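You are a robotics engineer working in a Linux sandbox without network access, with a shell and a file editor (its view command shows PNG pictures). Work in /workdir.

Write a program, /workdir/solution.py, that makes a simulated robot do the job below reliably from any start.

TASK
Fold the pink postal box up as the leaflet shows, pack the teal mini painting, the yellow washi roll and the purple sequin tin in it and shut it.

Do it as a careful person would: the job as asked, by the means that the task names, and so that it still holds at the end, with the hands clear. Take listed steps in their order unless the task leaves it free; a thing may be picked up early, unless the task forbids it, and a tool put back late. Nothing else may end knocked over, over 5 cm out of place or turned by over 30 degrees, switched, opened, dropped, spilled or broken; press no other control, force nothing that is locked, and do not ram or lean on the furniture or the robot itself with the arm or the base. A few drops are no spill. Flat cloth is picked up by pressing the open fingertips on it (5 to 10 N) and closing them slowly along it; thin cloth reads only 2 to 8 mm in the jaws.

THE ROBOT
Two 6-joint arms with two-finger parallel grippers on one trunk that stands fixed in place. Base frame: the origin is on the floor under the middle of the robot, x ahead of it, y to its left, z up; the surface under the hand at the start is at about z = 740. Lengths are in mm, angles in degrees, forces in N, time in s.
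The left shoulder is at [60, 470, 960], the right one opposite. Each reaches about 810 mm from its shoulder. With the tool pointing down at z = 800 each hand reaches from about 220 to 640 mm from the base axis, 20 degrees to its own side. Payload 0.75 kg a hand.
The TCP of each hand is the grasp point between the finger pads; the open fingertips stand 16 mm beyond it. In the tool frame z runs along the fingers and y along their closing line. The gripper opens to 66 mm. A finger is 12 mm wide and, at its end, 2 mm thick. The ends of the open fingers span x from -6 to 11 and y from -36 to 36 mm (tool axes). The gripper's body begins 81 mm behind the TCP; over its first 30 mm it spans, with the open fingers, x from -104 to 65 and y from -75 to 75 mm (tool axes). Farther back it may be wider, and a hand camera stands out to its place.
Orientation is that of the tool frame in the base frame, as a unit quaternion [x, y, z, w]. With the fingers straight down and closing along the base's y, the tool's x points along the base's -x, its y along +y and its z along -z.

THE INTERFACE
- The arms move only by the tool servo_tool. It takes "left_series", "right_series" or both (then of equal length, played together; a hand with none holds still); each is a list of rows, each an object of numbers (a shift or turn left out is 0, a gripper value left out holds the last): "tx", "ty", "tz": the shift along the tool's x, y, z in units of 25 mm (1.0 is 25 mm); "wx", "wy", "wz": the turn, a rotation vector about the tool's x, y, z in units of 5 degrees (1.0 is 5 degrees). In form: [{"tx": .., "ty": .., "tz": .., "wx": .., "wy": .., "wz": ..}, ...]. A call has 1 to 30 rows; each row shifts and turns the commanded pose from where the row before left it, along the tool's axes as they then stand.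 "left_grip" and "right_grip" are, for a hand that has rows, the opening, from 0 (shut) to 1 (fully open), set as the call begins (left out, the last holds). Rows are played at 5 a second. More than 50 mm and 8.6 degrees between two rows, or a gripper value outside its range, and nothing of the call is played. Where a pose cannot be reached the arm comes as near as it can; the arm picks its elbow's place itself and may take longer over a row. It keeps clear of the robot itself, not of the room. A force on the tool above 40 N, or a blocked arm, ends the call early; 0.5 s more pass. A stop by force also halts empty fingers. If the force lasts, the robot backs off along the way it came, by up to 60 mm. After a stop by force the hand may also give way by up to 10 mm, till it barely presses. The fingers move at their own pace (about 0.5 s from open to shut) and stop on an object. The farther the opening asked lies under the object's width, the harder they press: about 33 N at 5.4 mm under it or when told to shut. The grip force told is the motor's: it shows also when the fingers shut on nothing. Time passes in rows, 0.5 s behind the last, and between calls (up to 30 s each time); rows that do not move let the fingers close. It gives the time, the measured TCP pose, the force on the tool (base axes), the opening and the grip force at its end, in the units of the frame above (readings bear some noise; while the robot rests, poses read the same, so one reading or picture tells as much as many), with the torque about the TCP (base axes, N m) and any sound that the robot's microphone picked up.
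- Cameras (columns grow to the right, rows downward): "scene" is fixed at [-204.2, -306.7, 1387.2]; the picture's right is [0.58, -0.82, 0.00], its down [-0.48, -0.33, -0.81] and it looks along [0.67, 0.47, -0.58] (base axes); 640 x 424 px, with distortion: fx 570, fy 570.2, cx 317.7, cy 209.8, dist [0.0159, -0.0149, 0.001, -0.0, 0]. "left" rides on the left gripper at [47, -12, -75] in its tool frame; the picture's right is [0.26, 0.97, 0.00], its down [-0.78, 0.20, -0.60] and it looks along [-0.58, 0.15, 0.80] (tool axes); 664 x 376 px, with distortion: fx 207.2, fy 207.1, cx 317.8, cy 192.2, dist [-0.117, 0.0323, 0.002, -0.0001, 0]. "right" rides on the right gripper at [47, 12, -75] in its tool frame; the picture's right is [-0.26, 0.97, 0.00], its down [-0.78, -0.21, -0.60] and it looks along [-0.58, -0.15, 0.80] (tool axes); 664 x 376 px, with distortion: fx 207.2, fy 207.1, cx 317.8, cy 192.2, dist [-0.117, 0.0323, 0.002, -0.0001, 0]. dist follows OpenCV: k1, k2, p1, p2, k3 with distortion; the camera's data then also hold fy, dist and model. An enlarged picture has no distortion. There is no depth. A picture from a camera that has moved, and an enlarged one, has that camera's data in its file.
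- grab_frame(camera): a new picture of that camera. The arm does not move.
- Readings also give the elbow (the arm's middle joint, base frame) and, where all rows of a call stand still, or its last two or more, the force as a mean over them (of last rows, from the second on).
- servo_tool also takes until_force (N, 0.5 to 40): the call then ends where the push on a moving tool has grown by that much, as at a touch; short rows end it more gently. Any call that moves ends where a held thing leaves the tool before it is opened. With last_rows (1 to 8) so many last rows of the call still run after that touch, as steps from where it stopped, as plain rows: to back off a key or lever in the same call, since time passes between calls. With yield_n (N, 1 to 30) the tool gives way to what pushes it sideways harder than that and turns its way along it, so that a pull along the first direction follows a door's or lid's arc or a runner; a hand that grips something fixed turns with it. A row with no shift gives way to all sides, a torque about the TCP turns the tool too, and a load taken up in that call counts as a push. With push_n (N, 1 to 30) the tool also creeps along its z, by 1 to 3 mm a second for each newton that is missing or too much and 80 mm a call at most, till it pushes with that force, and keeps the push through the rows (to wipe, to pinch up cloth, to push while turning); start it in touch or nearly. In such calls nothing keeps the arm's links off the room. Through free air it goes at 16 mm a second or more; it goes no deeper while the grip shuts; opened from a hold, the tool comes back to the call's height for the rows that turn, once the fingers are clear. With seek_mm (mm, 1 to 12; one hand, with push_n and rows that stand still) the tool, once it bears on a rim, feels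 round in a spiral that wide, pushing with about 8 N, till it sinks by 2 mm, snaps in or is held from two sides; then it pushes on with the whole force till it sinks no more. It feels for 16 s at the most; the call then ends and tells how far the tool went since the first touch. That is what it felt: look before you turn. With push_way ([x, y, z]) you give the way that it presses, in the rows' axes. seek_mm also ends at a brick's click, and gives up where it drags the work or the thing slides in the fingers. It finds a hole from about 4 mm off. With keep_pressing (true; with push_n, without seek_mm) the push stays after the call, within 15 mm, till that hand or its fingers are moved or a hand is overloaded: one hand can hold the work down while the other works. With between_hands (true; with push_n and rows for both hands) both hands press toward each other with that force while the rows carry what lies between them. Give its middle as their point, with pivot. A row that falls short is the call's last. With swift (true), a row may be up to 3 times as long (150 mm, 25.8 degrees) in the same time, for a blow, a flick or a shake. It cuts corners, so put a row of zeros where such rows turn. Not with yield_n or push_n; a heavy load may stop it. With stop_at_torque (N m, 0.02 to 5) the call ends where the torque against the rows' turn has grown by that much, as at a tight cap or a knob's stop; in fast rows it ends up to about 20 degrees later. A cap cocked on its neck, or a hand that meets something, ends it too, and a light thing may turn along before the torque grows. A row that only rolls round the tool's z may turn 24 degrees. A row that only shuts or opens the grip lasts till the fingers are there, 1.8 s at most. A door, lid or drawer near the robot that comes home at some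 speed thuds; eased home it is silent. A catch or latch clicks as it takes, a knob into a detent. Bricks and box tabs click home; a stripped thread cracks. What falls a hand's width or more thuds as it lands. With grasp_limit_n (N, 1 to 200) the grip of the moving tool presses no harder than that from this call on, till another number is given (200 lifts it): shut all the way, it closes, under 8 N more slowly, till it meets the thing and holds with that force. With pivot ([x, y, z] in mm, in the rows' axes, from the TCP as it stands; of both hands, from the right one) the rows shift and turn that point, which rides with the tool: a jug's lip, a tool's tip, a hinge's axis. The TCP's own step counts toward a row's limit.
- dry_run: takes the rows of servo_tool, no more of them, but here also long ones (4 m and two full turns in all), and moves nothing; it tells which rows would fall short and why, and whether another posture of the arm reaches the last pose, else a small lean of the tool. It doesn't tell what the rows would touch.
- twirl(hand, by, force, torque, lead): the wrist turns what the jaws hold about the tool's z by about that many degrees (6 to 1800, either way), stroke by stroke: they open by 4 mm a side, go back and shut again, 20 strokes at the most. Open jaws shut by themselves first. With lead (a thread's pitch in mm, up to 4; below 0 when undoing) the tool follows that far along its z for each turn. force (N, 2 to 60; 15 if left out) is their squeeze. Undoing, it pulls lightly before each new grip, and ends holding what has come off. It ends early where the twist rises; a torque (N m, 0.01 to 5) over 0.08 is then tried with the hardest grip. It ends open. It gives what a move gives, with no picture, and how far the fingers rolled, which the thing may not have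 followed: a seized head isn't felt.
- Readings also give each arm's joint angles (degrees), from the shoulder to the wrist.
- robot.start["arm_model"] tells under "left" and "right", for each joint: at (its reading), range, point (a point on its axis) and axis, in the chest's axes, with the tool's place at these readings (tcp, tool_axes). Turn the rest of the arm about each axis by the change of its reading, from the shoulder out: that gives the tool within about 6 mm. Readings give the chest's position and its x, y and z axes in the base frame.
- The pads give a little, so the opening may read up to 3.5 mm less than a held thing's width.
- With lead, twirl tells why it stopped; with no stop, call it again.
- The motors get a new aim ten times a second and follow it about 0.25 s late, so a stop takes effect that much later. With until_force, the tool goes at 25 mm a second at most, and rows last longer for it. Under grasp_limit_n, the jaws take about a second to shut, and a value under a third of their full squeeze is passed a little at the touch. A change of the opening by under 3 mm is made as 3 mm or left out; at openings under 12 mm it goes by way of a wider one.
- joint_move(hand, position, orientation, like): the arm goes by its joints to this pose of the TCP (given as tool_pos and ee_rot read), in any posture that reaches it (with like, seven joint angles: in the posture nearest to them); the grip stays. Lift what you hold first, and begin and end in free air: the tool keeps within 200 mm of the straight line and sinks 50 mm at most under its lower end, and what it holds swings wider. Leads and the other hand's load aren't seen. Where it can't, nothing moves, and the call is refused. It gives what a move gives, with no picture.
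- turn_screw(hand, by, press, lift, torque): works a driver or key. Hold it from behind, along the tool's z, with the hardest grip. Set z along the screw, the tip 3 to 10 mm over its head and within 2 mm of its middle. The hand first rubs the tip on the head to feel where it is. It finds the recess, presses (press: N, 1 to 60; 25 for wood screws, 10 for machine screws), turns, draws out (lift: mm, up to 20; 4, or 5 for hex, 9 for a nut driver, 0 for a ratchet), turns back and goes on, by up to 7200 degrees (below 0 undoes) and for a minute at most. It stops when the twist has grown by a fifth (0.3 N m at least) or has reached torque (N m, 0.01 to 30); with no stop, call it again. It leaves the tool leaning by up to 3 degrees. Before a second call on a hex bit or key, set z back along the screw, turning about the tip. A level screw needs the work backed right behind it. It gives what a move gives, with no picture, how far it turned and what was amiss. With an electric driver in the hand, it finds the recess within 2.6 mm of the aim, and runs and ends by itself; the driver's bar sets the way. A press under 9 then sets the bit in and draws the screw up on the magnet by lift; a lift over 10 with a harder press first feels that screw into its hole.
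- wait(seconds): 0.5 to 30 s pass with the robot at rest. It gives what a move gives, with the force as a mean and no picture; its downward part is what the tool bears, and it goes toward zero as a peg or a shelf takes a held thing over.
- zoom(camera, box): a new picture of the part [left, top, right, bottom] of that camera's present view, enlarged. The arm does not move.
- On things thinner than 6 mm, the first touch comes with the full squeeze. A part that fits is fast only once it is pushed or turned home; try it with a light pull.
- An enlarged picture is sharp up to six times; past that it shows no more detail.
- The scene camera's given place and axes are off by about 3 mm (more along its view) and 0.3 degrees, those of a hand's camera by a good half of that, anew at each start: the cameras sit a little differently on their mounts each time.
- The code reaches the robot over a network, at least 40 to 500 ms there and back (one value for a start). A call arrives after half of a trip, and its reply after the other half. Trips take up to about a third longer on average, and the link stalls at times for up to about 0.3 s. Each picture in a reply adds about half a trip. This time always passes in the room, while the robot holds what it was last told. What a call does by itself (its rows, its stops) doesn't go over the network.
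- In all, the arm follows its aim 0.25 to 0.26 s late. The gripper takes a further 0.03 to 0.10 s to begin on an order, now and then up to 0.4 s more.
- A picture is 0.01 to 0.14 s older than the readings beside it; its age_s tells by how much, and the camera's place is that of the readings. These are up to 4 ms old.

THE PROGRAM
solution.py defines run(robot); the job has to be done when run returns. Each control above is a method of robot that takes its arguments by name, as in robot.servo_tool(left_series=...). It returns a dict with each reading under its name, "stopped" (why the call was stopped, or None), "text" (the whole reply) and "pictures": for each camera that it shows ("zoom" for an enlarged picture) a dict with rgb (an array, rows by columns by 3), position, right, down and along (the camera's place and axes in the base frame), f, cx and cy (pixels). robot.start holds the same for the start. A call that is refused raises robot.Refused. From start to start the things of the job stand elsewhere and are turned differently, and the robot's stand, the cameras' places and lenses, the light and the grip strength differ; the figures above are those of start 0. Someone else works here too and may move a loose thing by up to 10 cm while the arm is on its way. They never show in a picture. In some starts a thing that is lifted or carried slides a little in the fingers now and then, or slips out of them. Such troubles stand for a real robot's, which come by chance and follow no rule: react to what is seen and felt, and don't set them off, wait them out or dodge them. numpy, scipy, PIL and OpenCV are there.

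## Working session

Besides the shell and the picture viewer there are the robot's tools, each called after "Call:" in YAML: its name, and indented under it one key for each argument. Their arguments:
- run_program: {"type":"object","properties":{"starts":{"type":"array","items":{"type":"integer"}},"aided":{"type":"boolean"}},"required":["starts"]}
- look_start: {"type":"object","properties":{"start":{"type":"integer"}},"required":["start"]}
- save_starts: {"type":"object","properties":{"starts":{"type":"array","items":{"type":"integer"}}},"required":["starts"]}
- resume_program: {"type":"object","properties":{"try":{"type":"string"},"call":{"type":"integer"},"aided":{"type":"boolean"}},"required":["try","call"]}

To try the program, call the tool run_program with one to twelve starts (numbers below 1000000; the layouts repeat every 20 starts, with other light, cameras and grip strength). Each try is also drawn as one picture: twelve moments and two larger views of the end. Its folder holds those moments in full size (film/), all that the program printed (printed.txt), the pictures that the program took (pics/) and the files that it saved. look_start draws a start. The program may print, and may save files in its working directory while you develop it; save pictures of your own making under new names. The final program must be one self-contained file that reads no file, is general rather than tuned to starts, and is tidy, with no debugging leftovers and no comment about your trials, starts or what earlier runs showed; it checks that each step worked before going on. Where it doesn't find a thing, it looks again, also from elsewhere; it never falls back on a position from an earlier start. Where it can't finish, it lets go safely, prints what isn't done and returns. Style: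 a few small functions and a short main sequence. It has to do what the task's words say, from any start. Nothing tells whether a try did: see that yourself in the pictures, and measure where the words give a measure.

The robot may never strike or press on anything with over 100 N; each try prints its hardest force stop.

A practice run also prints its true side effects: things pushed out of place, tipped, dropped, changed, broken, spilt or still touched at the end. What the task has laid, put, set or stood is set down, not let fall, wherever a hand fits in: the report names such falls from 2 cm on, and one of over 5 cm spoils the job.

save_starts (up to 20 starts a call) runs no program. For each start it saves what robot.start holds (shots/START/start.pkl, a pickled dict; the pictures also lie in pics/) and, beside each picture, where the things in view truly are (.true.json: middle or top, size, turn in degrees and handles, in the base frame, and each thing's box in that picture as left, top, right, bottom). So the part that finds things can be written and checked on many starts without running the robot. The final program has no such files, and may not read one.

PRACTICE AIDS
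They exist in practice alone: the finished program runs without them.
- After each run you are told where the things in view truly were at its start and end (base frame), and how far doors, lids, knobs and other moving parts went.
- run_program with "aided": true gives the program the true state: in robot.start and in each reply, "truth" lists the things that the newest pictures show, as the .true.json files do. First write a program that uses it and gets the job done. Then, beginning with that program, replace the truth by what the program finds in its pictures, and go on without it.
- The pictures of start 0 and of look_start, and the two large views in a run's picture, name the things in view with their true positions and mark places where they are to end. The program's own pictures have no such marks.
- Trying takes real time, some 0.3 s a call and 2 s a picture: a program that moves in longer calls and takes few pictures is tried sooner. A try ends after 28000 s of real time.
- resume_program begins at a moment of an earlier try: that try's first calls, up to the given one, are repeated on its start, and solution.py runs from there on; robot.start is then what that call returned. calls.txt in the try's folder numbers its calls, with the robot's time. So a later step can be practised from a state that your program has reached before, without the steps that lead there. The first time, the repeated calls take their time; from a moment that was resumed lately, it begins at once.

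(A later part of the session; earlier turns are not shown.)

```bash
cd /workdir/src && cat a_math.py b_arm.py c_rig.py
```

```text
"""Folds the pink postal box, packs the three things in it and shuts it."""
import contextlib
import copy
import re

import cv2
import numpy as np
from scipy.optimize import least_squares
from scipy.spatial.transform import Rotation

X, Y, Z = np.eye(3)


class Failed(Exception):
    """A step could not be done."""


# ---------------------------------------------------------------- geometry

def V(*values):
    return np.array(values, float)


def unit(v):
    return np.asarray(v, float) / np.linalg.norm(v)


def cos(deg):
    return np.cos(np.radians(deg))


def sin(deg):
    return np.sin(np.radians(deg))


def Rx(a):
    return np.array([[1, 0, 0], [0, cos(a), -sin(a)], [0, sin(a), cos(a)]])


def Ry(a):
    return np.array([[cos(a), 0, sin(a)], [0, 1, 0], [-sin(a), 0, cos(a)]])


def Rz(a):
    return np.array([[cos(a), -sin(a), 0], [sin(a), cos(a), 0], [0, 0, 1]])


def turn(vector):
    """The rotation matrix of a rotation vector in degrees."""
    return cv2.Rodrigues(np.radians(np.asarray(vector, float)))[0]


def turn_of(R):
    return np.degrees(Rotation.from_matrix(R).as_rotvec())


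def between(a, b, step, swing):
    """Poses from a (left out) to b, at most step mm and swing degrees apart."""
    w = turn_of(a[1].T @ b[1])
    n = int(max(1, np.ceil(np.linalg.norm(b[0] - a[0]) / step), np.ceil(np.linalg.norm(w) / swing)))
    return [(a[0] + (b[0] - a[0]) * k / n, a[1] @ turn(w * k / n)) for k in range(1, n + 1)]


def glide(*keys, count=8):
    """Numbers, or rows of numbers, that go evenly from key to key; the first key is left out."""
    return [row for a, b in zip(keys, keys[1:]) for row in np.linspace(a, b, count + 1)[1:]]


def raised(pose, height):
    return pose[0] + height * Z, pose[1]


def drawn_back(pose, distance):
    return pose[0] - distance * pose[1][:, 2], pose[1]


def closing(way, lean=0.0, tilt=0.0):
    """Tool axes: fingers down with y along way, then the tips swung by lean toward y and by tilt toward x."""
    return np.column_stack([np.cross(way, -Z), way, -Z]) @ Rx(-lean) @ Ry(tilt)


def pointing(heading, tilt, spin):
    """Tool axes: fingers down and turned by spin, then tilted so that they point toward heading."""
    return turn(tilt * V(sin(heading), -cos(heading), 0)) @ Rz(spin) @ closing(Y)


# -------------------------------------------------------------- kinematics

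SHOULDER = {"left": V(60, 470, 960), "right": V(60, -470, 960)}
UPPER_ARM, FOREARM, HAND, TIP = V(60, 0, 300), 300.0, 199.7, 16.0
JOINT_LOW, JOINT_HIGH = V(-175, -104, 2, -175, -105, -175), V(175, 70, 178, 175, 126, 175)


def links(hand, q):
    """Elbow, wrist, TCP and tool axes at the joint angles q."""
    upper = Rz(q[0]) @ Ry(q[1])
    fore = upper @ Ry(q[2])
    R = fore @ Rz(q[3]) @ Ry(q[4]) @ Rz(q[5])
    elbow = SHOULDER[hand] + upper @ UPPER_ARM
    wrist = elbow + FOREARM * fore[:, 2]
    return elbow, wrist, wrist + HAND * R[:, 2], R


def forward(hand, q):
    return links(hand, q)[2:]


def inverse(hand, p, R, like=None):
    """Joint angles (elbow up) for a TCP pose; out of reach, those of the stretched arm."""
    d = p - HAND * R[:, 2] - SHOULDER[hand]
    upper, bend = np.linalg.norm(UPPER_ARM), np.degrees(np.arctan2(UPPER_ARM[0], UPPER_ARM[2]))
    span = min(np.linalg.norm(d), upper + FOREARM - 0.01)
    base = np.degrees(np.arctan2(d[1], d[0]))
    elbow = np.degrees(np.arccos((span ** 2 - upper ** 2 - FOREARM ** 2) / (2 * upper * FOREARM)))
    lift = np.degrees(np.arccos(unit(d)[2]) - np.arccos((span ** 2 + upper ** 2 - FOREARM ** 2) / (2 * span * upper)))
    M = (Rz(base) @ Ry(lift + elbow)).T @ R
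    roll, pitch, spin = np.degrees([np.arctan2(M[1, 2], M[0, 2]), np.arccos(np.clip(M[2, 2], -1, 1)),
                                    np.arctan2(M[2, 1], -M[2, 0])])
    q = V(base, lift - bend, elbow + bend, roll, pitch, spin)
    if like is None:
        return q
    flipped = V(*q[:3], roll % 360 - 180, -pitch, spin % 360 - 180)
    return min(q, flipped, key=lambda c: np.abs(c - like).sum())


def weight_on(hand, q):
    """Rough torque (N m) of the arm's own weight at each joint."""
    elbow, wrist, _, R = links(hand, q)
    out = V(cos(q[0]), sin(q[0]), 0)
    tool = 0.9 * 9.81e-3 * (R @ V(-8, 0, 85))
    fore = (Rz(q[0]) @ Ry(q[1] + q[2]))
    at_elbow = (tool + 1.3 * 9.81e-3 * (wrist - elbow)) @ out
    at_shoulder = at_elbow + 2.1 * 9.81e-3 * (elbow - SHOULDER[hand]) @ out
    moment = V(-tool[1], tool[0], 0)
    return V(0, at_shoulder, at_elbow, moment @ fore[:, 2], moment @ (fore @ Rz(q[3]))[:, 1], 0)


def push_torques(hand, q, force):
    """Torque (N m) at each joint while the fingertips push with this force."""
    def work(q):
        p, R = forward(hand, q)
        return (p + TIP * R[:, 2]) @ force / 1000

    return (V(*[work(q + 0.01 * step) for step in np.eye(6)]) - work(q)) / np.radians(0.01) if any(force) else np.zeros(6)


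# -------------------------------------------------------------------- arms

# Errors of the readings: joint zeros, joint scales, sag under weight, base shift, base tilt, camera mount.
ERROR_MEAN = np.r_[np.zeros(6), -0.4, -0.6, -0.45, 0, 0, 0, 0, 0, -0.18, -0.2, -0.1, 0, np.zeros(11)]
ERROR_SPREAD = np.r_[2, 2, 2, 4, 4, 4, [0.3] * 6, 0.01, 0.05, 0.08, 0.2, 0.2, 0.01, 10, 10, 5, 0.2, 0.2,
                     [1.5] * 3, [0.2] * 3]
MID_POSTURE = {"left": V(-40, 25, 100, 0, 55, -40), "right": V(55, 40, 75, 0, 55, 55)}
FRICTION = V(0.15, 1.1, 0.55, 0.25, 0.25, 0.25)
STIFFNESS = V(130, 200, 240, 60, 100, 30)


def hand_balls(pose, width):
    """Balls (x, y, z, radius) that together take in the hand."""
    balls = V(*[(0, side * (width / 2 + 0.22 * depth), -depth, 7 + 0.28 * depth) for side in (1, -1) for depth in (6, 22, 42, 68)],
              (0, 52, -102, 36), (0, -52, -102, 36), (42, 0, -100, 32), (-84, 0, -133, 40), (-35, 0, -130, 40),
              (0, 0, -140, 45), (0, 0, -190, 50))
    return np.column_stack([pose[0] + balls[:, :3] @ pose[1].T, balls[:, 3]])


class Arm:
    """One arm: maps readings to true poses, and true poses to commands that make up for joint friction."""

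    def __init__(self, name):
        self.name = name
        self.error = ERROR_MEAN.copy()
        self.q = None
        self.command, self.command_known = None, False
        self.lean = np.zeros(6)
        self.lags = []
        self.lag_fit = np.column_stack([np.zeros(6), np.zeros(6), FRICTION, np.zeros(6)])
        self.mid_weight = weight_on(name, MID_POSTURE[name])

    def read(self, reply):
        p, R = V(*reply[self.name + "_tool_pos"]), Rotation.from_quat(reply[self.name + "_ee_rot"]).as_matrix()
        like = np.delete(V(*reply[self.name + "_joint angles"]), 2)
        if self.name == "left":
            like *= V(-1, 1, 1, -1, 1, -1)
        self.q = inverse(self.name, p, R, like)
        self.width = reply[self.name + "_width"]

    def joint_error(self, q, error):
        return (error[:6] + error[6:12] * (q - MID_POSTURE[self.name]) / 100
                + error[12:18] * (weight_on(self.name, q) - self.mid_weight))

    def true_pose(self, q=None, error=None):
        """The fingertips' true place and the tool's true axes at the readings q."""
        q = self.q if q is None else q
        error = self.error if error is None else error
        p, R = forward(self.name, q + self.joint_error(q, error))
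        tilt, shoulder = turn([*error[21:23], 0]), SHOULDER[self.name]
        return shoulder + error[18:21] + tilt @ (p + TIP * R[:, 2] - shoulder), tilt @ R

    def joints_for(self, pose, like=None):
        """The readings at which the fingertips truly have this pose."""
        tilt, shoulder = turn([*self.error[21:23], 0]), SHOULDER[self.name]
        R = tilt.T @ pose[1]
        q = inverse(self.name, shoulder + tilt.T @ (pose[0] - shoulder - self.error[18:21]) - TIP * R[:, 2], R, like)
        return q - self.joint_error(q - self.joint_error(q, self.error), self.error)

    def margin(self, poses):
        """The least angle that any joint has left to its end on a path; the stretched elbow counts as an end."""
        q, least = None, np.inf
        for pose in poses:
            q = self.joints_for(pose, q)
            least = min(least, *(q - JOINT_LOW), *(JOINT_HIGH - q), q[2] - 14)
        return least

    def balls(self, q):
        elbow, wrist, _, _ = links(self.name, q)
        limbs = [(*centre + self.error[18:21], 58) for centre in glide(SHOULDER[self.name], elbow, wrist)]
        return np.vstack([limbs, hand_balls(self.true_pose(q), self.width)])

    def lag_terms(self, q, lean):
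        load = weight_on(self.name, q) - self.mid_weight
        return np.column_stack([np.ones(6), load, lean, lean * load * V(0, 1, 1, 0, 0, 0)])

    def lag(self, q, lean):
        """By how much each joint trails its command when it was last driven the way of lean."""
        return np.sum(self.lag_fit * self.lag_terms(q, lean), axis=1)

    def learn_lag(self, before):
        """Refits the lag after a move through free air, trusting recent moves most."""
        lag = inverse(self.name, *self.command, self.q) - self.q
        slid = (np.abs(self.lean) > 0.99) & (np.abs(self.q - before) > 0.08)
        self.lags = self.lags[-60:] + [(self.lag_terms(self.q, self.lean), lag, slid, self.q)]
        terms, lags, used, places = (np.array(column) for column in zip(*self.lags))
        weights = used / (0.08 + 0.004 * np.abs(places - self.q).max(axis=1))[:, None]
        for j in range(6):
            prior = 1 / V(0.5, 0.15, 0.3 * FRICTION[j] + 0.05, 0.05)
            A = np.vstack([terms[:, j] * weights[:, j, None], np.diag(prior)])
            b = np.r_[lags[:, j] * weights[:, j], prior * V(0, 0, FRICTION[j], 0)]
            self.lag_fit[j] = np.linalg.lstsq(A, b, rcond=None)[0]

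    def commands(self, poses, press=0, way=-Z):
        """The commands that take the fingertips through these true poses, pressing down with press newtons."""
        aims, at = [], self.q
        for pose, force in zip(poses, np.broadcast_to(press, len(poses))):
            q = self.joints_for(pose, at)
            drive = np.abs(q - at) > 0.04
            torque = push_torques(self.name, q, force * way)
            self.lean = np.where(drive, np.sign(q - at), np.where(np.abs(torque) > 0.3, np.sign(torque), self.lean))
            at = np.where(drive, q, at)
            aims.append(forward(self.name, q + self.lag(q, self.lean) + np.degrees(torque / STIFFNESS)))
        return [aim for a, b in zip([self.command] + aims, aims) for aim in between(a, b, 48, 8.4)]

    def row_toward(self, aim):
        p, R = between(self.command, aim, 49, 8.5)[0]
        shift, spin = self.command[1].T @ (p - self.command[0]), turn_of(self.command[1].T @ R)
        self.command = p, R
        return dict(zip(("tx", "ty", "tz", "wx", "wy", "wz"), map(float, [*shift / 25, *spin / 5])))

    def halted(self):
        """After a stop the robot itself sets the command, to about the one that holds the arm where it is."""
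        self.command, self.command_known = forward(self.name, self.q + self.lag(self.q, np.zeros(6))), False

    def true_view(self, view, q=None, error=None):
        """A hand camera's view with the camera where it truly is."""
        q = self.q if q is None else q
        error = self.error if error is None else error
        (read_p, read_R), (tip, R) = forward(self.name, q), self.true_pose(q, error)
        mount = read_R.T @ (view.place - read_p) - TIP * Z + error[23:26]
        return view.at(tip + R @ mount, R @ turn(error[26:29]) @ read_R.T @ view.axes)

    def calibrate(self, sightings):
        """Fits the reading errors to (readings, view as told, view as it truly was, covariance) tuples."""
        floor = np.diag(V(0.4, 0.4, 0.4, 0.1, 0.1, 0.1) ** 2)
        weights = [np.linalg.inv(np.linalg.cholesky(cov + floor)) for *_, cov in sightings]

        def misfit(error):
            parts = [(error - ERROR_MEAN) / ERROR_SPREAD]
            for (q, told, real, _), weight in zip(sightings, weights):
                view = self.true_view(told, q, error)
                parts.append(weight @ np.r_[view.place - real.place, turn_of(view.axes @ real.axes.T)])
            return np.concatenate(parts)

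        fit = least_squares(misfit, self.error, loss="soft_l1", f_scale=2.0, x_scale=ERROR_SPREAD)
        self.error = fit.x
        return np.sqrt(np.mean(fit.fun[len(fit.x):] ** 2))


RESTS = {"left": [(270, 490, 1080), (340, 540, 1020), (230, 560, 1080), (230, 380, 1080), (420, 560, 1020), (150, 300, 1080)],
         "right": [(270, -400, 1080), (330, -470, 1000), (230, -330, 1080), (310, -600, 1000), (160, -260, 1060), (200, -680, 1020)]}
OPEN, FIRM = 66.0, 200


class Rig:
    """The robot, moved in true poses of the fingertips, and what it knows of the box."""

    def __init__(self, robot):
        self.robot = robot
        self.arms = {name: Arm(name) for name in SHOULDER}
        self.box = self.home = None
        self.locked, self.packed, self.heard = {}, set(), ""
        self.gains = {camera: white_balance(data["rgb"]) for camera, data in robot.start["pictures"].items()}
        self.scene, self.scene_error = View(robot.start["pictures"]["scene"]), np.zeros(6)
        self.note(robot.start)
        self.rest = {hand: self.rest_pose(hand) for hand in RESTS}

    def rest_pose(self, hand):
        """The resting pose in which an arm hides the least of the table from the scene camera."""
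        arm, rays = self.arms[hand], grid(range(220, 640, 20), range(-330, 560, 20), [BOARD_Z]) - self.scene.place
        poses = [(V(*point), closing(Y)) for point in RESTS[hand]]
        hidden = [self.scene.blocked(rays, arm.balls(arm.joints_for(pose)) + (0, 0, 0, 12)).sum() for pose in poses]
        return poses[np.argmin(hidden + 8 * np.arange(len(poses)))]

    def note(self, reply):
        self.reply = reply
        self.heard += "".join(re.findall("heard.*", reply.get("text", "")))
        for arm in self.arms.values():
            arm.read(reply)

    def pose(self, hand):
        return self.arms[hand].true_pose()

    def swing(self, hand, pose):
        """A move by the joints through free air, after which the commanded pose is known exactly."""
        arm = self.arms[hand]
        p, R = forward(hand, arm.joints_for(pose))
        self.note(self.robot.joint_move(hand=hand, position=p.tolist(), like=list(self.reply[hand + "_joint angles"]),
                                        orientation=Rotation.from_matrix(R).as_quat().tolist()))
        arm.command, arm.command_known = (p, R), True
        self.check_stop()

    def check_stop(self):
        if self.reply["stopped"] or "out of reach" in self.reply["text"]:
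            for arm in self.arms.values():
                arm.halted()
            raise Failed(self.reply["stopped"] or "a pose was out of reach")

    def play(self, paths, press=0, way=-Z, width=None, slips=0, **options):
        """Runs the hands through their lists of poses together; the jaws may lose their load slips times."""
        grips = {} if width is None else {hand + "_grip": float(min(1, width / OPEN)) for hand in paths}
        aims = {hand: self.arms[hand].commands(poses, press, way) for hand, poses in paths.items()}
        done, count = 0, max(map(len, aims.values()))
        while done < count:
            rows, held = range(done, min(done + 30, count)), {hand: [arm.command] for hand, arm in self.arms.items()}
            series = {hand + "_series": [self.arms[hand].row_toward(a[:row + 1][-1]) for row in rows] for hand, a in aims.items()}
            self.note(self.robot.servo_tool(**series, **grips, **options))
            try:
                self.check_stop()
                done += len(rows)
            except Failed as stop:
                if "left the tool" not in str(stop) or not slips:
                    raise
                done += min(int(re.search(r"\d+", "%s 30" % stop).group()), len(rows)) - 1
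                aims, slips, options = {**held, **aims}, slips - 1, {}

    def follow(self, hand, poses, **options):
        self.play({hand: poses}, **options)

    def move(self, hand, *poses, step=20, swing=6, **options):
        """Straight lines through the poses."""
        path = [self.pose(hand)]
        for pose in poses:
            path += between(path[-1], pose, step, swing)
        self.follow(hand, path[1:], **options)

    def travel(self, hand, pose, height=880, **options):
        """Rises to a clear height, goes over by the joints and comes down to a pose in free air."""
        arm, (here, R) = self.arms[hand], self.pose(hand)
        first, last = (V(*here[:2], max(here[2], height)), R), (V(*pose[0][:2], max(pose[0][2], height)), pose[1])
        if not arm.command_known:
            self.move(hand, first)
            self.swing(hand, first)
        before, a, b = arm.q, arm.joints_for(first, arm.q), arm.joints_for(last)
        count = int(max(np.abs(b - a).sum() / 12, np.linalg.norm(last[0] - first[0]) / 35)) + 1
        over = [(first[0] + s * (last[0] - first[0]), arm.true_pose(a + s * (b - a))[1]) for s in glide(0, 1, count=count)]
        self.follow(hand, between(self.pose(hand), first, 25, 8) + over + between(last, pose, 20, 8), **options)
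        arm.learn_lag(before)

    def park(self, hand, height=880, **options):
        if np.linalg.norm(self.pose(hand)[0] - self.rest[hand][0]) > 30:
            self.travel(hand, self.rest[hand], height, **options)

    def grip(self, hand, width, **options):
        self.note(self.robot.servo_tool(**{hand + "_series": [{}] * 2, hand + "_grip": float(min(1, width / OPEN))}, **options))
        self.check_stop()

    def check_width(self, hand, low, high, what):
        if not low < self.arms[hand].width < high:
            raise Failed("%s is not in the %s hand" % (what, hand))

    def wait(self, seconds):
        self.note(self.robot.wait(seconds=seconds))

    def picture(self, camera):
        """A new picture, with the camera where the robot says that it is."""
        return View(self.robot.grab_frame(camera=camera)["pictures"][camera], self.gains[camera])

    def true_view(self, camera, told):
        """A view with the camera where it truly is and the arms before it blanked out."""
        view = told.nudged(self.scene_error) if camera == "scene" else self.arms[camera].true_view(told)
        return view.without(np.vstack([arm.balls(arm.q) for arm in self.arms.values() if arm.name != camera]))

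    def view(self, camera):
        return self.true_view(camera, self.picture(camera))

    def close_up(self, points):
        """An enlarged scene view that takes in these points."""
        pixels = self.scene.project(points)
        low, high = np.maximum(np.nanmin(pixels, 0), 0), np.minimum(np.nanmax(pixels, 0), self.scene.rgb.shape[1::-1])
        reply = self.robot.zoom(camera="scene", box=[int(edge) for edge in (*low, *high)])
        return self.true_view("scene", View(reply["pictures"]["zoom"], self.gains["scene"]))
```

```bash
cd /workdir/src && cat d_box.py e_see.py f_cal.py g_things.py
```

```text
# ----------------------------------------------------------------- the box

# Box frame: origin on the board under the middle of the floor panel; x away from the robot, y toward the lid.
BOARD_Z, CARD = 748.0, 3.0
SIGN = {"near": -1, "far": 1, "front": -1, "back": 1}


def panel_table():
    """Each panel's parent, a point of its crease, the way it extends from there, and its outline, all lying flat."""
    def mirrored(*half):
        return [*half, *((-x, y) for x, y in half[::-1])]

    panels = {"floor": (None, (0, -66.5), Y, mirrored((71.5, -66.5), (71.5, 66.5))),
              "front": ("floor", (0, -66.5), -Y, mirrored((73, -66.5), (73, -137))),
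              "top": ("front", (0, -136.5), -Y, mirrored((69, -137), (68.7, -143.5))),
              "inner": ("top", (0, -143.5), -Y, mirrored((68.7, -143.5), (65.8, -211), (56.5, -211), (54.5, -214),
                                                         (24, -214), (22, -211))),
              "back": ("floor", (0, 66.5), Y, mirrored((71.5, 66.5), (71.5, 137.2))),
              "lid": ("back", (0, 137.2), Y, mirrored((67.8, 137.2), (67.8, 260.2))),
              "flap": ("lid", (0, 260.2), Y, mirrored((62.3, 260.2), (50.7, 322)))}
    wall = V((71.5, -63.7), (141.3, -63.7), (141.3, 63.7), (71.5, 63.7))
    ear = V((74.7, 63.7), (139.5, 63.7), (139.5, 103.3), (129.5, 123.2), (74.7, 123.2))
    wing = V((67.8, 143.7), (79, 146), (92.5, 154), (104, 167), (117, 186), (129, 211.5), (129, 229.2), (67.8, 253.3))
    for side in ("near", "far"):
        s = SIGN[side]
        panels[side + " side"] = ("floor", (71.5 * s, 0), s * X, wall * (s, 1))
        panels[side + " wing"] = ("lid", (67.5 * s, 0), s * X, wing * (s, 1))
        for end in ("front", "back"):
            panels["%s %s ear" % (side, end)] = (side + " side", (0, 63.5 * SIGN[end]), SIGN[end] * Y, ear * (s, SIGN[end]))
    return panels


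PANELS = panel_table()


def panel_chart():
    chart = np.full((600, 320), -1, np.int16)
    for number, panel in enumerate(PANELS.values()):
        cv2.fillPoly(chart, [np.round(V(*panel[3]) + (160, 240)).astype(np.int32)], number)
    return chart


def panel_at(points):
    """The number of the panel that each point of the flat blank lies on, or -1."""
    cells = np.clip(np.nan_to_num(points[..., :2]) + (160.5, 240.5), 0, (319, 599)).astype(int)
    return CHART[cells[..., 1], cells[..., 0]]


def rim_table():
    """Points along all panels' edges: their panels' numbers, their places on the flat blank and the way out there."""
    rows = []
    for number, panel in enumerate(PANELS.values()):
        corners = np.column_stack([panel[3], np.zeros(len(panel[3]))])
        sides = np.roll(corners, -1, 0) - corners
        sense = np.sign(np.cross(corners, sides).sum())
        for corner, side, length in zip(corners, sides, np.linalg.norm(sides, axis=1)):
            for s in np.linspace(2.5, length - 2.5, int(length / 4)) if length > 9 else []:
                rows.append((number, corner + side * s / length, sense * np.cross(side / length, Z)))
    return [np.array(column) for column in zip(*rows)]


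CHART = panel_chart()
RIM_PANEL, RIM, RIM_OUT = rim_table()


class Box:
    """Where the box is (x, y, yaw) and how far each crease is folded; the floor's angle tips the whole box."""

    def __init__(self, spot, angles=None):
        self.spot, self.angles = V(*spot), {**dict.fromkeys(PANELS, 0.0), **(angles or {})}
        self.frames = {None: (V(*spot[:2], BOARD_Z), Rz(spot[2]))}
        for name, (parent, crease, out, _) in PANELS.items():
            shift, R = self.frames[parent]
            crease, fold = V(*crease, CARD / 2), turn(self.angles[name] * V(out[1], -out[0], 0))
            self.frames[name] = shift + R @ (crease - fold @ crease), R @ fold
        self.shifts, self.turns = (np.array(column) for column in zip(*map(self.frames.get, PANELS)))

    def folded(self, angles):
        return Box(self.spot, {**self.angles, **angles})

    def moved(self, x, y):
        return Box((x, y, 0), self.angles)

    def shifted(self, shift):
        return Box(self.spot + V(*shift[:2], 0), self.angles)

    def toward(self, angles, step):
        """The box's states on the way to these fold angles."""
        first, last = V(*map(self.angles.get, angles)), V(*angles.values())
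        count = int(np.abs(last - first).max() / step) + 1
        return [self.folded(dict(zip(angles, row))) for row in glide(first, last, count=count)]

    def at(self, points, name=None):
        """Where points of a panel, given as on the flat blank, are in the base frame."""
        shift, R = self.frames[name]
        return np.asarray(points, float) @ R.T + shift

    def local(self, points):
        shift, R = self.frames[None]
        return (points - shift) @ R

    def pose(self, point, R, finger=(0, 0, 0), name=None):
        """The pose that puts a point of the tool (from between the fingertips) at a point of the box or of a panel."""
        R = Rz(self.spot[2]) @ R
        return self.at(point, name) - R @ V(*finger), R

    def pinch(self, name, point, toward, face=1):
        """The pose with the fingertips on both faces of a panel at a point, pointing along it as told."""
        R = self.frames[name][1]
        y, z = face * R[:, 2], R @ unit(toward)
        return self.at((*point, CARD / 2)[:3], name), np.column_stack([np.cross(y, z), y, z])

    def rim(self, eye, offset=0):
        """The rim points of the panels' faces that are turned to the eye."""
        inner_face = np.sum((eye - self.shifts) * self.turns[:, :, 2], axis=1) > CARD / 2
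        flat = RIM + offset + np.outer(inner_face[RIM_PANEL], CARD * Z)
        return np.einsum("nij,nj->ni", self.turns[RIM_PANEL], flat) + self.shifts[RIM_PANEL]

    def meets(self, eye, rays):
        """Which of these rays from the eye meet the card."""
        start, rays = np.einsum("pi,pij->pj", eye - self.shifts, self.turns)[:, None], rays @ self.turns
        reach = (CARD / 2 - start[..., 2]) / (rays[..., 2] + 1e-12)
        on_panel = panel_at(start + reach[..., None] * rays) == np.arange(len(PANELS))[:, None]
        return np.any(on_panel & (reach > 0), axis=0)


# ---------------------------------------------------------------- pictures

def white_balance(rgb):
    """Gains that take out a camera's colour cast; the darkest part of its picture is the grey robot."""
    pixels = cv2.blur(rgb.astype(np.float32), (7, 7)).reshape(-1, 3) + 0.5
    dark = pixels[np.argsort(pixels.sum(axis=1))[len(pixels) // 50:len(pixels) // 7]]
    return (V(1.03, 1, 0.94) / np.median(dark / dark[:, 1:2], axis=0)) ** 0.7


def colour_maps(rgb):
    """Per-pixel measures: 'card' (1 on pink, -1 on all else, 0 on the robot), 'rose' and a mask for each thing."""
    r, g, b = cv2.GaussianBlur(rgb.astype(np.float32), (0, 0), 0.7).transpose(2, 0, 1) + 4
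    red, blue, total = np.log(r / g), np.log(b / g), r + g + b
    pink = (red + blue > 0.12) & (red > 0.08) & (blue < red) & (blue > -0.15) & (r - g > 12)
    dark = cv2.morphologyEx(((total < 200) & ~pink).astype(np.uint8), cv2.MORPH_OPEN, np.ones((6, 6)))
    robot = cv2.dilate(dark, np.ones((3, 3))) > 0
    maps = {"card": np.where(robot, 0, 2.0 * pink - 1), "rose": np.where(robot, np.nan, r + b - 2 * g),
            "teal mini painting": (red < -0.3) & (np.abs(blue) < 0.25) & (g - r > 12),
            "yellow washi roll": (blue < -0.5) & (red > -0.1) & (red < -0.45 * blue) & (g - b > 20),
            "purple sequin tin": (blue > 0.27) & (red > 0.1) & (blue > red) & (b - g > 14)}
    return {name: values.astype(np.float32) for name, values in maps.items()}


class View:
    """A picture with its camera's pose."""

    def __init__(self, data, gains=1):
        self.rgb, self.maps = data["rgb"], colour_maps(data["rgb"] * gains)
        self.place = V(*data["position"])
        self.axes = np.column_stack([data["right"], data["down"], data["along"]])
        self.focal, self.centre = V(data["f"], data.get("fy") or data["f"]), V(data["cx"], data["cy"])
        self.dist = np.zeros(5) if data.get("dist") is None else V(*data["dist"])

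    def at(self, place, axes):
        """The same picture with another pose of the camera."""
        other = copy.copy(self)
        other.place, other.axes = place, axes
        return other

    def nudged(self, x):
        return self.at(self.place + x[:3], turn(x[3:6]) @ self.axes)

    def project(self, points):
        """Pixels of points; NaN for points far outside the field of view."""
        d = (np.asarray(points, float) - self.place) @ self.axes
        depth = np.where(np.linalg.norm(d, axis=-1) < 2.6 * d[..., 2], d[..., 2], np.nan)
        x, y = d[..., 0] / depth, d[..., 1] / depth
        k1, k2, p1, p2, k3 = self.dist
        r2 = x * x + y * y
        gain = 1 + r2 * (k1 + r2 * (k2 + r2 * k3))
        return self.centre + self.focal * np.stack([x * gain + 2 * p1 * x * y + p2 * (r2 + 2 * x * x),
                                                    y * gain + p1 * (r2 + 2 * y * y) + 2 * p2 * x * y], -1)

    def rays(self, pixels):
        flat = cv2.undistortPoints(((pixels - self.centre) / self.focal)[:, None], np.eye(3), self.dist)[:, 0]
        return np.column_stack([flat, np.ones(len(flat))]) @ self.axes.T

    def blocked(self, rays, balls):
        offsets = balls[:, :3] - self.place
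        along = rays @ offsets.T / np.linalg.norm(rays, axis=1)[:, None]
        return np.any((along > 0) & (np.sum(offsets ** 2, axis=1) - along ** 2 < balls[:, 3] ** 2), axis=1)

    def without(self, balls):
        """Marks what is not pink behind these balls as unknown."""
        rows, columns = self.rgb.shape[:2]
        hidden = self.blocked(self.rays(grid(range(2, rows, 4), range(2, columns, 4))[:, ::-1]), balls)
        hidden = cv2.resize(hidden.reshape(len(range(2, rows, 4)), -1).astype(np.uint8), (columns, rows)) > 0
        self.maps["card"][hidden & (self.maps["card"] < 0)] = 0
        return self

    def sample(self, name, pixels):
        """A map's values at these pixels; NaN outside the picture."""
        flat = np.nan_to_num(pixels.reshape(-1, 2), nan=-99).astype(np.float32)
        grid = np.vstack([flat, np.zeros((512 - len(flat) % 512, 2), np.float32)]).reshape(-1, 512, 2)
        values = cv2.remap(self.maps[name], grid[..., 0], grid[..., 1], cv2.INTER_LINEAR, borderValue=np.nan)
        return values.ravel()[:len(flat)].reshape(pixels.shape[:-1])


def grid(*ranges):
    return np.stack(np.meshgrid(*ranges, indexing="ij"), -1).reshape(-1, len(ranges)).astype(float)


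# ---------------------------------------------------------- seeing the box

def free_rim(view, box):
    """Which rim points have no card behind or before them."""
    return ~box.meets(view.place, box.rim(view.place, 6 * RIM_OUT) - view.place)


def rim_edges(view, box, reach):
    """Finds the box's outline within reach pixels of where it should be: (rim numbers, pixels, pixel normals)."""
    here = view.project(box.rim(view.place))
    along = view.project(box.rim(view.place, np.cross(Z, RIM_OUT))) - here
    normal = along[:, ::-1] * V(1, -1) / np.linalg.norm(along, axis=1)[:, None]
    normal *= np.sign(np.sum(normal * (view.project(box.rim(view.place, RIM_OUT)) - here), axis=1))[:, None]
    steps = np.arange(-reach - 2, reach + 2.1, 0.5)
    profile = view.sample("rose", here[:, None] + steps[None, :, None] * normal[:, None])
    fall = np.nan_to_num(profile[:, :-4] - profile[:, 4:])
    peak, row = fall[:, 1:-1].argmax(axis=1) + 1, np.arange(len(here))
    a, b, c = fall[row, peak - 1], fall[row, peak], fall[row, peak + 1]
    found = here + (steps[peak + 2] + 0.25 * (a - c) / np.minimum(a - 2 * b + c, -1e-3))[:, None] * normal
    good = (free_rim(view, box) & (b > 8) & (a > 0) & (c > 0) & (view.sample("card", found - 3 * normal) > 0.5)
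            & (view.sample("card", found + 5 * normal) < -0.5))
    return row[good], found[good], normal[good]


def fit_rim(model, x, spread, noise, reaches=(14, 8, 5, 4, 3, 3)):
    """Fits x, where model(x) gives views and a box, to the box's outline; returns x and its covariance."""
    def misfit(x):
        views, box = model(x)
        return np.nan_to_num(np.concatenate([np.sum((view.project(box.rim(view.place)[rows]) - found) * normal, axis=1)
                                             for view, (rows, found, normal) in zip(views, edges)]))

    for reach in reaches:
        views, box = model(x)
        edges = [rim_edges(view, box, reach) for view in views]
        errors, change = misfit(x), np.zeros(len(x))
        slopes = np.column_stack([(misfit(x + 0.01 * step) - errors) / 0.01 for step in np.eye(len(x))])
        for _ in range(10):
            weighted = slopes.T / (1 + ((errors + slopes @ change) / max(0.6, reach / 6)) ** 2) / noise ** 2
            covariance = np.linalg.inv(weighted @ slopes + np.diag(spread ** -2.0))
            change = -covariance @ (weighted @ errors + x / spread ** 2)
        x = x + change
    if len(errors) < 40 or np.mean(np.abs(misfit(x)) < 0.7 + noise) < 0.65:
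        raise Failed("the box was not found in the pictures")
    return x, covariance


def match_silhouette(views, box, loose):
    """Shifts the box and swings its loose panels till it covers as much pink, and as little else, as it can."""
    pixels = [grid(range(4, view.rgb.shape[1], 9), range(4, view.rgb.shape[0], 9)) for view in views]
    sights = [(view.place, view.rays(p), np.nan_to_num(view.sample("card", p))) for view, p in zip(views, pixels)]
    units, axes = V(1, 1, 0.2, *[0.6] * len(loose)), np.eye(3 + len(loose))

    def changed(x):
        x = units * x
        return Box(box.spot + x[:3], {**box.angles, **{name: box.angles[name] + d for name, d in zip(loose, x[3:])}})

    def score(x):
        guess = changed(x)
        return sum(card[guess.meets(eye, rays)].sum() for eye, rays, card in sights) - 0.1 * np.abs(x).sum()

    def climb(x, ways):
        for sizes in ((10, 25, 50, 90), (8, 20, 45), (5, 14), (3, 8)):
            for way in ways:
                x = max([x] + [x + sign * size * way for size in sizes for sign in (1, -1)], key=score)
        return x

    others = [V(0, 0, 0, *[(angle - box.angles[name]) / 0.6 for name in loose]) for angle in (0, 52, 90)]
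    shifts, swings = list(axes[:3]), [*axes[3:], *(axes[3:-1] / 2 - 0.8 * axes[4:])]
    return changed(max(climb(0 * units, swings + shifts), climb(max([0 * units] + others, key=score), shifts + swings), key=score))


def fit_box(views, box, loose):
    """The box as a scene view and hand views show it; panels that are not loose are near their expected angles."""
    box = match_silhouette(views, box, loose)
    folds = [10 if name in loose else 0.1 if name == "floor" else 1.5 for name in PANELS]
    doubt = [V(1, 1, 1, 0.03, 0.03, 0.03)] + [V(2, 2, 2, 0.4, 0.4, 0.4)] * (len(views) - 1)

    def model(x):
        shift, swing, *nudges = np.split(x, [3, *range(3 + len(PANELS), len(x), 6)])
        return ([view.nudged(nudge) for view, nudge in zip(views, nudges)],
                Box(box.spot + shift, {name: box.angles[name] + d for name, d in zip(PANELS, swing)}))

    spread = np.concatenate([V(10, 10, 4), folds, *doubt])
    return model(fit_rim(model, np.zeros(len(spread)), spread, 1.5)[0])[1]


def look(rig, *loose):
    """Brings the box's place and its folds up to date from all cameras; the left arm makes way for the scene camera."""
    views, rim, arm = [rig.view("left"), rig.view("right")], rig.box.rim(rig.scene.place), rig.arms["left"]
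    if rig.scene.blocked(rim - rig.scene.place, arm.balls(arm.q)).mean() > 0.2:
        rig.park("left")
    around = rim[::8, None] + grid((-30, 30), (-30, 30), (-20, 30))
    rig.box = fit_box([rig.close_up(around.reshape(-1, 3)), *views], rig.box, loose).folded(rig.locked)


def look_over(rig, *loose):
    """Looks at the box with the left hand's camera above it."""
    point = (0, 340, 230) if rig.box.angles["back"] > 10 else (0, 170, 150)
    rig.travel("left", rig.box.pose(point, closing(X)), BOARD_Z + point[2] - 30, width=OPEN)
    look(rig, *loose)


# ------------------------------------------------------------- calibration

SURVEY = {"left": [(-70, 200, 110, -90, 10, -10), (20, 150, 80, -20, 15, -80), (30, 40, 80, -30, 20, -20),
                   (-40, -60, 90, -90, 35, -60), (-100, -60, 80, -80, 20, 30), (-110, 60, 100, -120, 30, -100),
                   (-60, 60, 130, -70, 0, 50), (0, -100, 90, -70, 30, 0), (-30, 230, 80, -90, 30, -120)],
          "right": [(-70, -220, 110, 90, 15, 0), (10, -230, 80, 60, 30, 80), (-100, -150, 90, 90, 25, -20),
                    (-30, -150, 90, 90, 45, 120), (-40, -130, 110, 50, 25, 50), (-110, -200, 70, 110, 30, 60),
                    (20, -190, 100, 30, 35, 130), (-30, -80, 80, 80, 35, 10), (-100, 20, 90, 90, 40, 70)]}


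def blank_in(view):
    """The flat blank as one view shows it."""
    flat = grid(range(-140, 141, 14), range(-210, 321, 14), [BOARD_Z + CARD])
    spots = grid(range(200, 700, 10), range(-250, 600, 10), [0])
    pink = np.nansum(view.sample("card", view.project(spots[:, None] + flat[panel_at(flat) >= 0])), axis=1)
    rough = match_silhouette([view], Box(spots[pink.argmax()]), ()).spot
    return Box(rough + fit_rim(lambda x: ([view], Box(rough + x)), np.zeros(3), V(30, 30, 10), 0.7, (6, 4, 3))[0])


def camera_fix(view, blank):
    """The shift and turn that put a hand camera where the blank's rim shows it to be, and their covariance."""
    inside, outside = (blank.rim(view.place, gap * RIM_OUT)[free_rim(view, blank)] for gap in (-8, 8))

    def score(x):
        guess = view.nudged(x)
        return np.sum((view.sample("card", guess.project(inside)) > 0) & (view.sample("card", guess.project(outside)) < 0))

    start = max((np.r_[0, 0, 0, view.axes @ spin] for spin in grid(range(-8, 9), range(-8, 9), (-4, 0, 4))), key=score)
    return fit_rim(lambda x: ([view.nudged(x)], blank), start, V(30, 30, 30, 10, 10, 10), 0.5)


def spot_blank(rig):
    """The blank as the scene camera shows it; failing that, the left hand looks where to enlarge that picture."""
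    with contextlib.suppress(Failed):
        return blank_in(rig.view("scene"))
    for y in (250, 100, 400):
        rig.swing("left", (V(330, y, 1080), closing(Y)))
        view = rig.view("left")
        rig.swing("left", rig.rest["left"])
        with contextlib.suppress(Failed):
            return blank_in(rig.close_up(blank_in(view).at(grid((-200, 200), (-270, 380), [0]))))
    raise Failed("the flat box was not found")


def find_box(rig):
    """Finds the flat blank and fits the scene camera's pose to it."""
    for hand in rig.arms:
        rig.swing(hand, rig.rest[hand])
    rig.scene_error = np.zeros(6)
    blank = spot_blank(rig)
    views = rig.view("scene"), rig.close_up(blank.at(grid((-150, 150), (-220, 330), [0])))
    rig.scene_error = fit_rim(lambda x: ([view.nudged(x) for view in views], blank), np.zeros(6),
                              V(3, 3, 3, 0.3, 0.3, 0.3), 1.0, (4, 3))[0]
    rig.box = rig.home = blank


def calibrate(rig, hand):
    """Looks at the blank from several postures and works out where the hand truly is."""
    arm, sightings = rig.arms[hand], []
    for x, y, z, heading, tilt, spin in SURVEY[hand]:
        tip, R = rig.box.at((x, y, z)), pointing(heading, tilt, spin)
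        nearer = unit((SHOULDER[hand] - tip) * V(1, 1, 0))
        poses = [(np.maximum(tip, (310, -np.inf, 0)) + distance * nearer, R) for distance in range(0, 120, 10)]
        for pose in [p for p in poses if arm.margin([p]) > 14 and arm.joints_for(p)[4] > 15][:1]:
            rig.travel(hand, pose, 0, width=OPEN)
            told = rig.picture(hand)
            with contextlib.suppress(Failed):
                fix, covariance = camera_fix(arm.true_view(told), rig.box)
                sightings.append((arm.q, told, arm.true_view(told).nudged(fix), covariance))
                if len(sightings) == 2:
                    arm.calibrate(sightings)
    if len(sightings) < 5 or arm.calibrate(sightings) > 3:
        arm.error = ERROR_MEAN.copy()
        raise Failed("the %s hand's pictures of the blank do not agree" % hand)
    rig.park(hand, 950)


def get_bearings(rig):
    find_box(rig)
    for hand in rig.arms:
        calibrate(rig, hand)


# ------------------------------------------------------- seeing the things

# Width between the jaws and length of each thing; those with equal measures are round.
THINGS = {"teal mini painting": (50, 70), "yellow washi roll": (42, 42), "purple sequin tin": (39, 39)}
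THING_HEIGHT = 16.0


def is_round(name):
    return len(set(THINGS[name])) == 1


def coloured_corners(name, place):
    """The corners of the coloured part of a thing whose middle and yaw are place; of the painting, its face."""
    corners = (V(*[(cos(a), sin(a), z) for a, z in grid(range(0, 360, 15), (-1, 1))]) if is_round(name)
               else grid((-0.97, 0.97), (-0.97, 0.97), [1]))
    return corners * V(*THINGS[name], THING_HEIGHT) / 2 @ Rz(place[3]).T + place[:3]


def spot_thing(rig, views, name):
    """A thing's rough middle on the table, or None."""
    xs, ys = range(190, 720, 3), range(int(rig.home.spot[1]) - 570, int(rig.home.spot[1]) + 420, 3)
    ground = grid(xs, ys, [BOARD_Z + 12])
    top = np.max([np.nan_to_num(view.sample(name, view.project(ground))) for view in views], axis=0).reshape(len(xs), -1)
    score = cv2.GaussianBlur(top, (0, 0), 6) - 2 * cv2.GaussianBlur(top, (0, 0), 22)
    return V(*ground[score.argmax(), :2], BOARD_Z + THING_HEIGHT / 2) if score.max() > 0.13 else None


def spot_things(rig, names):
    """The rough middles of those things that are found; the hands look about for any that the scene camera misses."""
    views, lookouts = [rig.view("scene")], [("right", 300, -150), ("right", 400, -60), ("right", 270, -300),
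                                            ("left", 280, 200), ("left", 380, 60), ("left", 330, 400)]
    while True:
        middles = {name: middle for name in names for middle in [spot_thing(rig, views, name)] if middle is not None}
        if len(middles) == len(names) or not lookouts:
            return middles
        hand, x, y = lookouts.pop(0)
        rig.travel(hand, (V(x, y, 1000), closing(Y)), 1000, width=OPEN)
        views.append(rig.view(hand))
        rig.park(hand)


def fit_thing(view, name, middle):
    """A thing's middle and yaw, from the extent of its colour in all directions of a close view."""
    ways = V(*[(cos(a), sin(a)) for a in range(0, 360, 10)]).T
    mask = cv2.morphologyEx(view.maps[name].astype(np.uint8), cv2.MORPH_CLOSE, np.ones((9, 9)))
    count, labels, stats, centres = cv2.connectedComponentsWithStats(cv2.morphologyEx(mask, cv2.MORPH_OPEN, np.ones((3, 3))))
    rays = view.rays(np.nan_to_num(centres))
    reach = (middle[2] - view.place[2]) / rays[:, 2]
    spots = view.place + reach[:, None] * rays
    near = (np.linalg.norm(spots - middle, axis=1) < 70) & (np.arange(count) > 0)
    areas = near * stats[:, cv2.CC_STAT_AREA] * (reach / view.focal[0]) ** 2
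    if areas.sum() < 500:
        raise Failed("the %s is not where it was" % name)
    extent = (np.argwhere(areas[labels] > areas.max() / 8)[:, ::-1] @ ways).max(axis=0) + 0.5

    def misfit(place):
        outline = (view.project(coloured_corners(name, place)) @ ways).max(axis=0)
        return np.nan_to_num(np.r_[outline - extent, [(place[2] - middle[2]) / 4] * 8], nan=99)

    fits = [least_squares(misfit, V(*spots[areas.argmax()], yaw), loss="soft_l1") for yaw in (0, 45, 90, 135)]
    return min(fits, key=lambda fit: fit.cost).x
```

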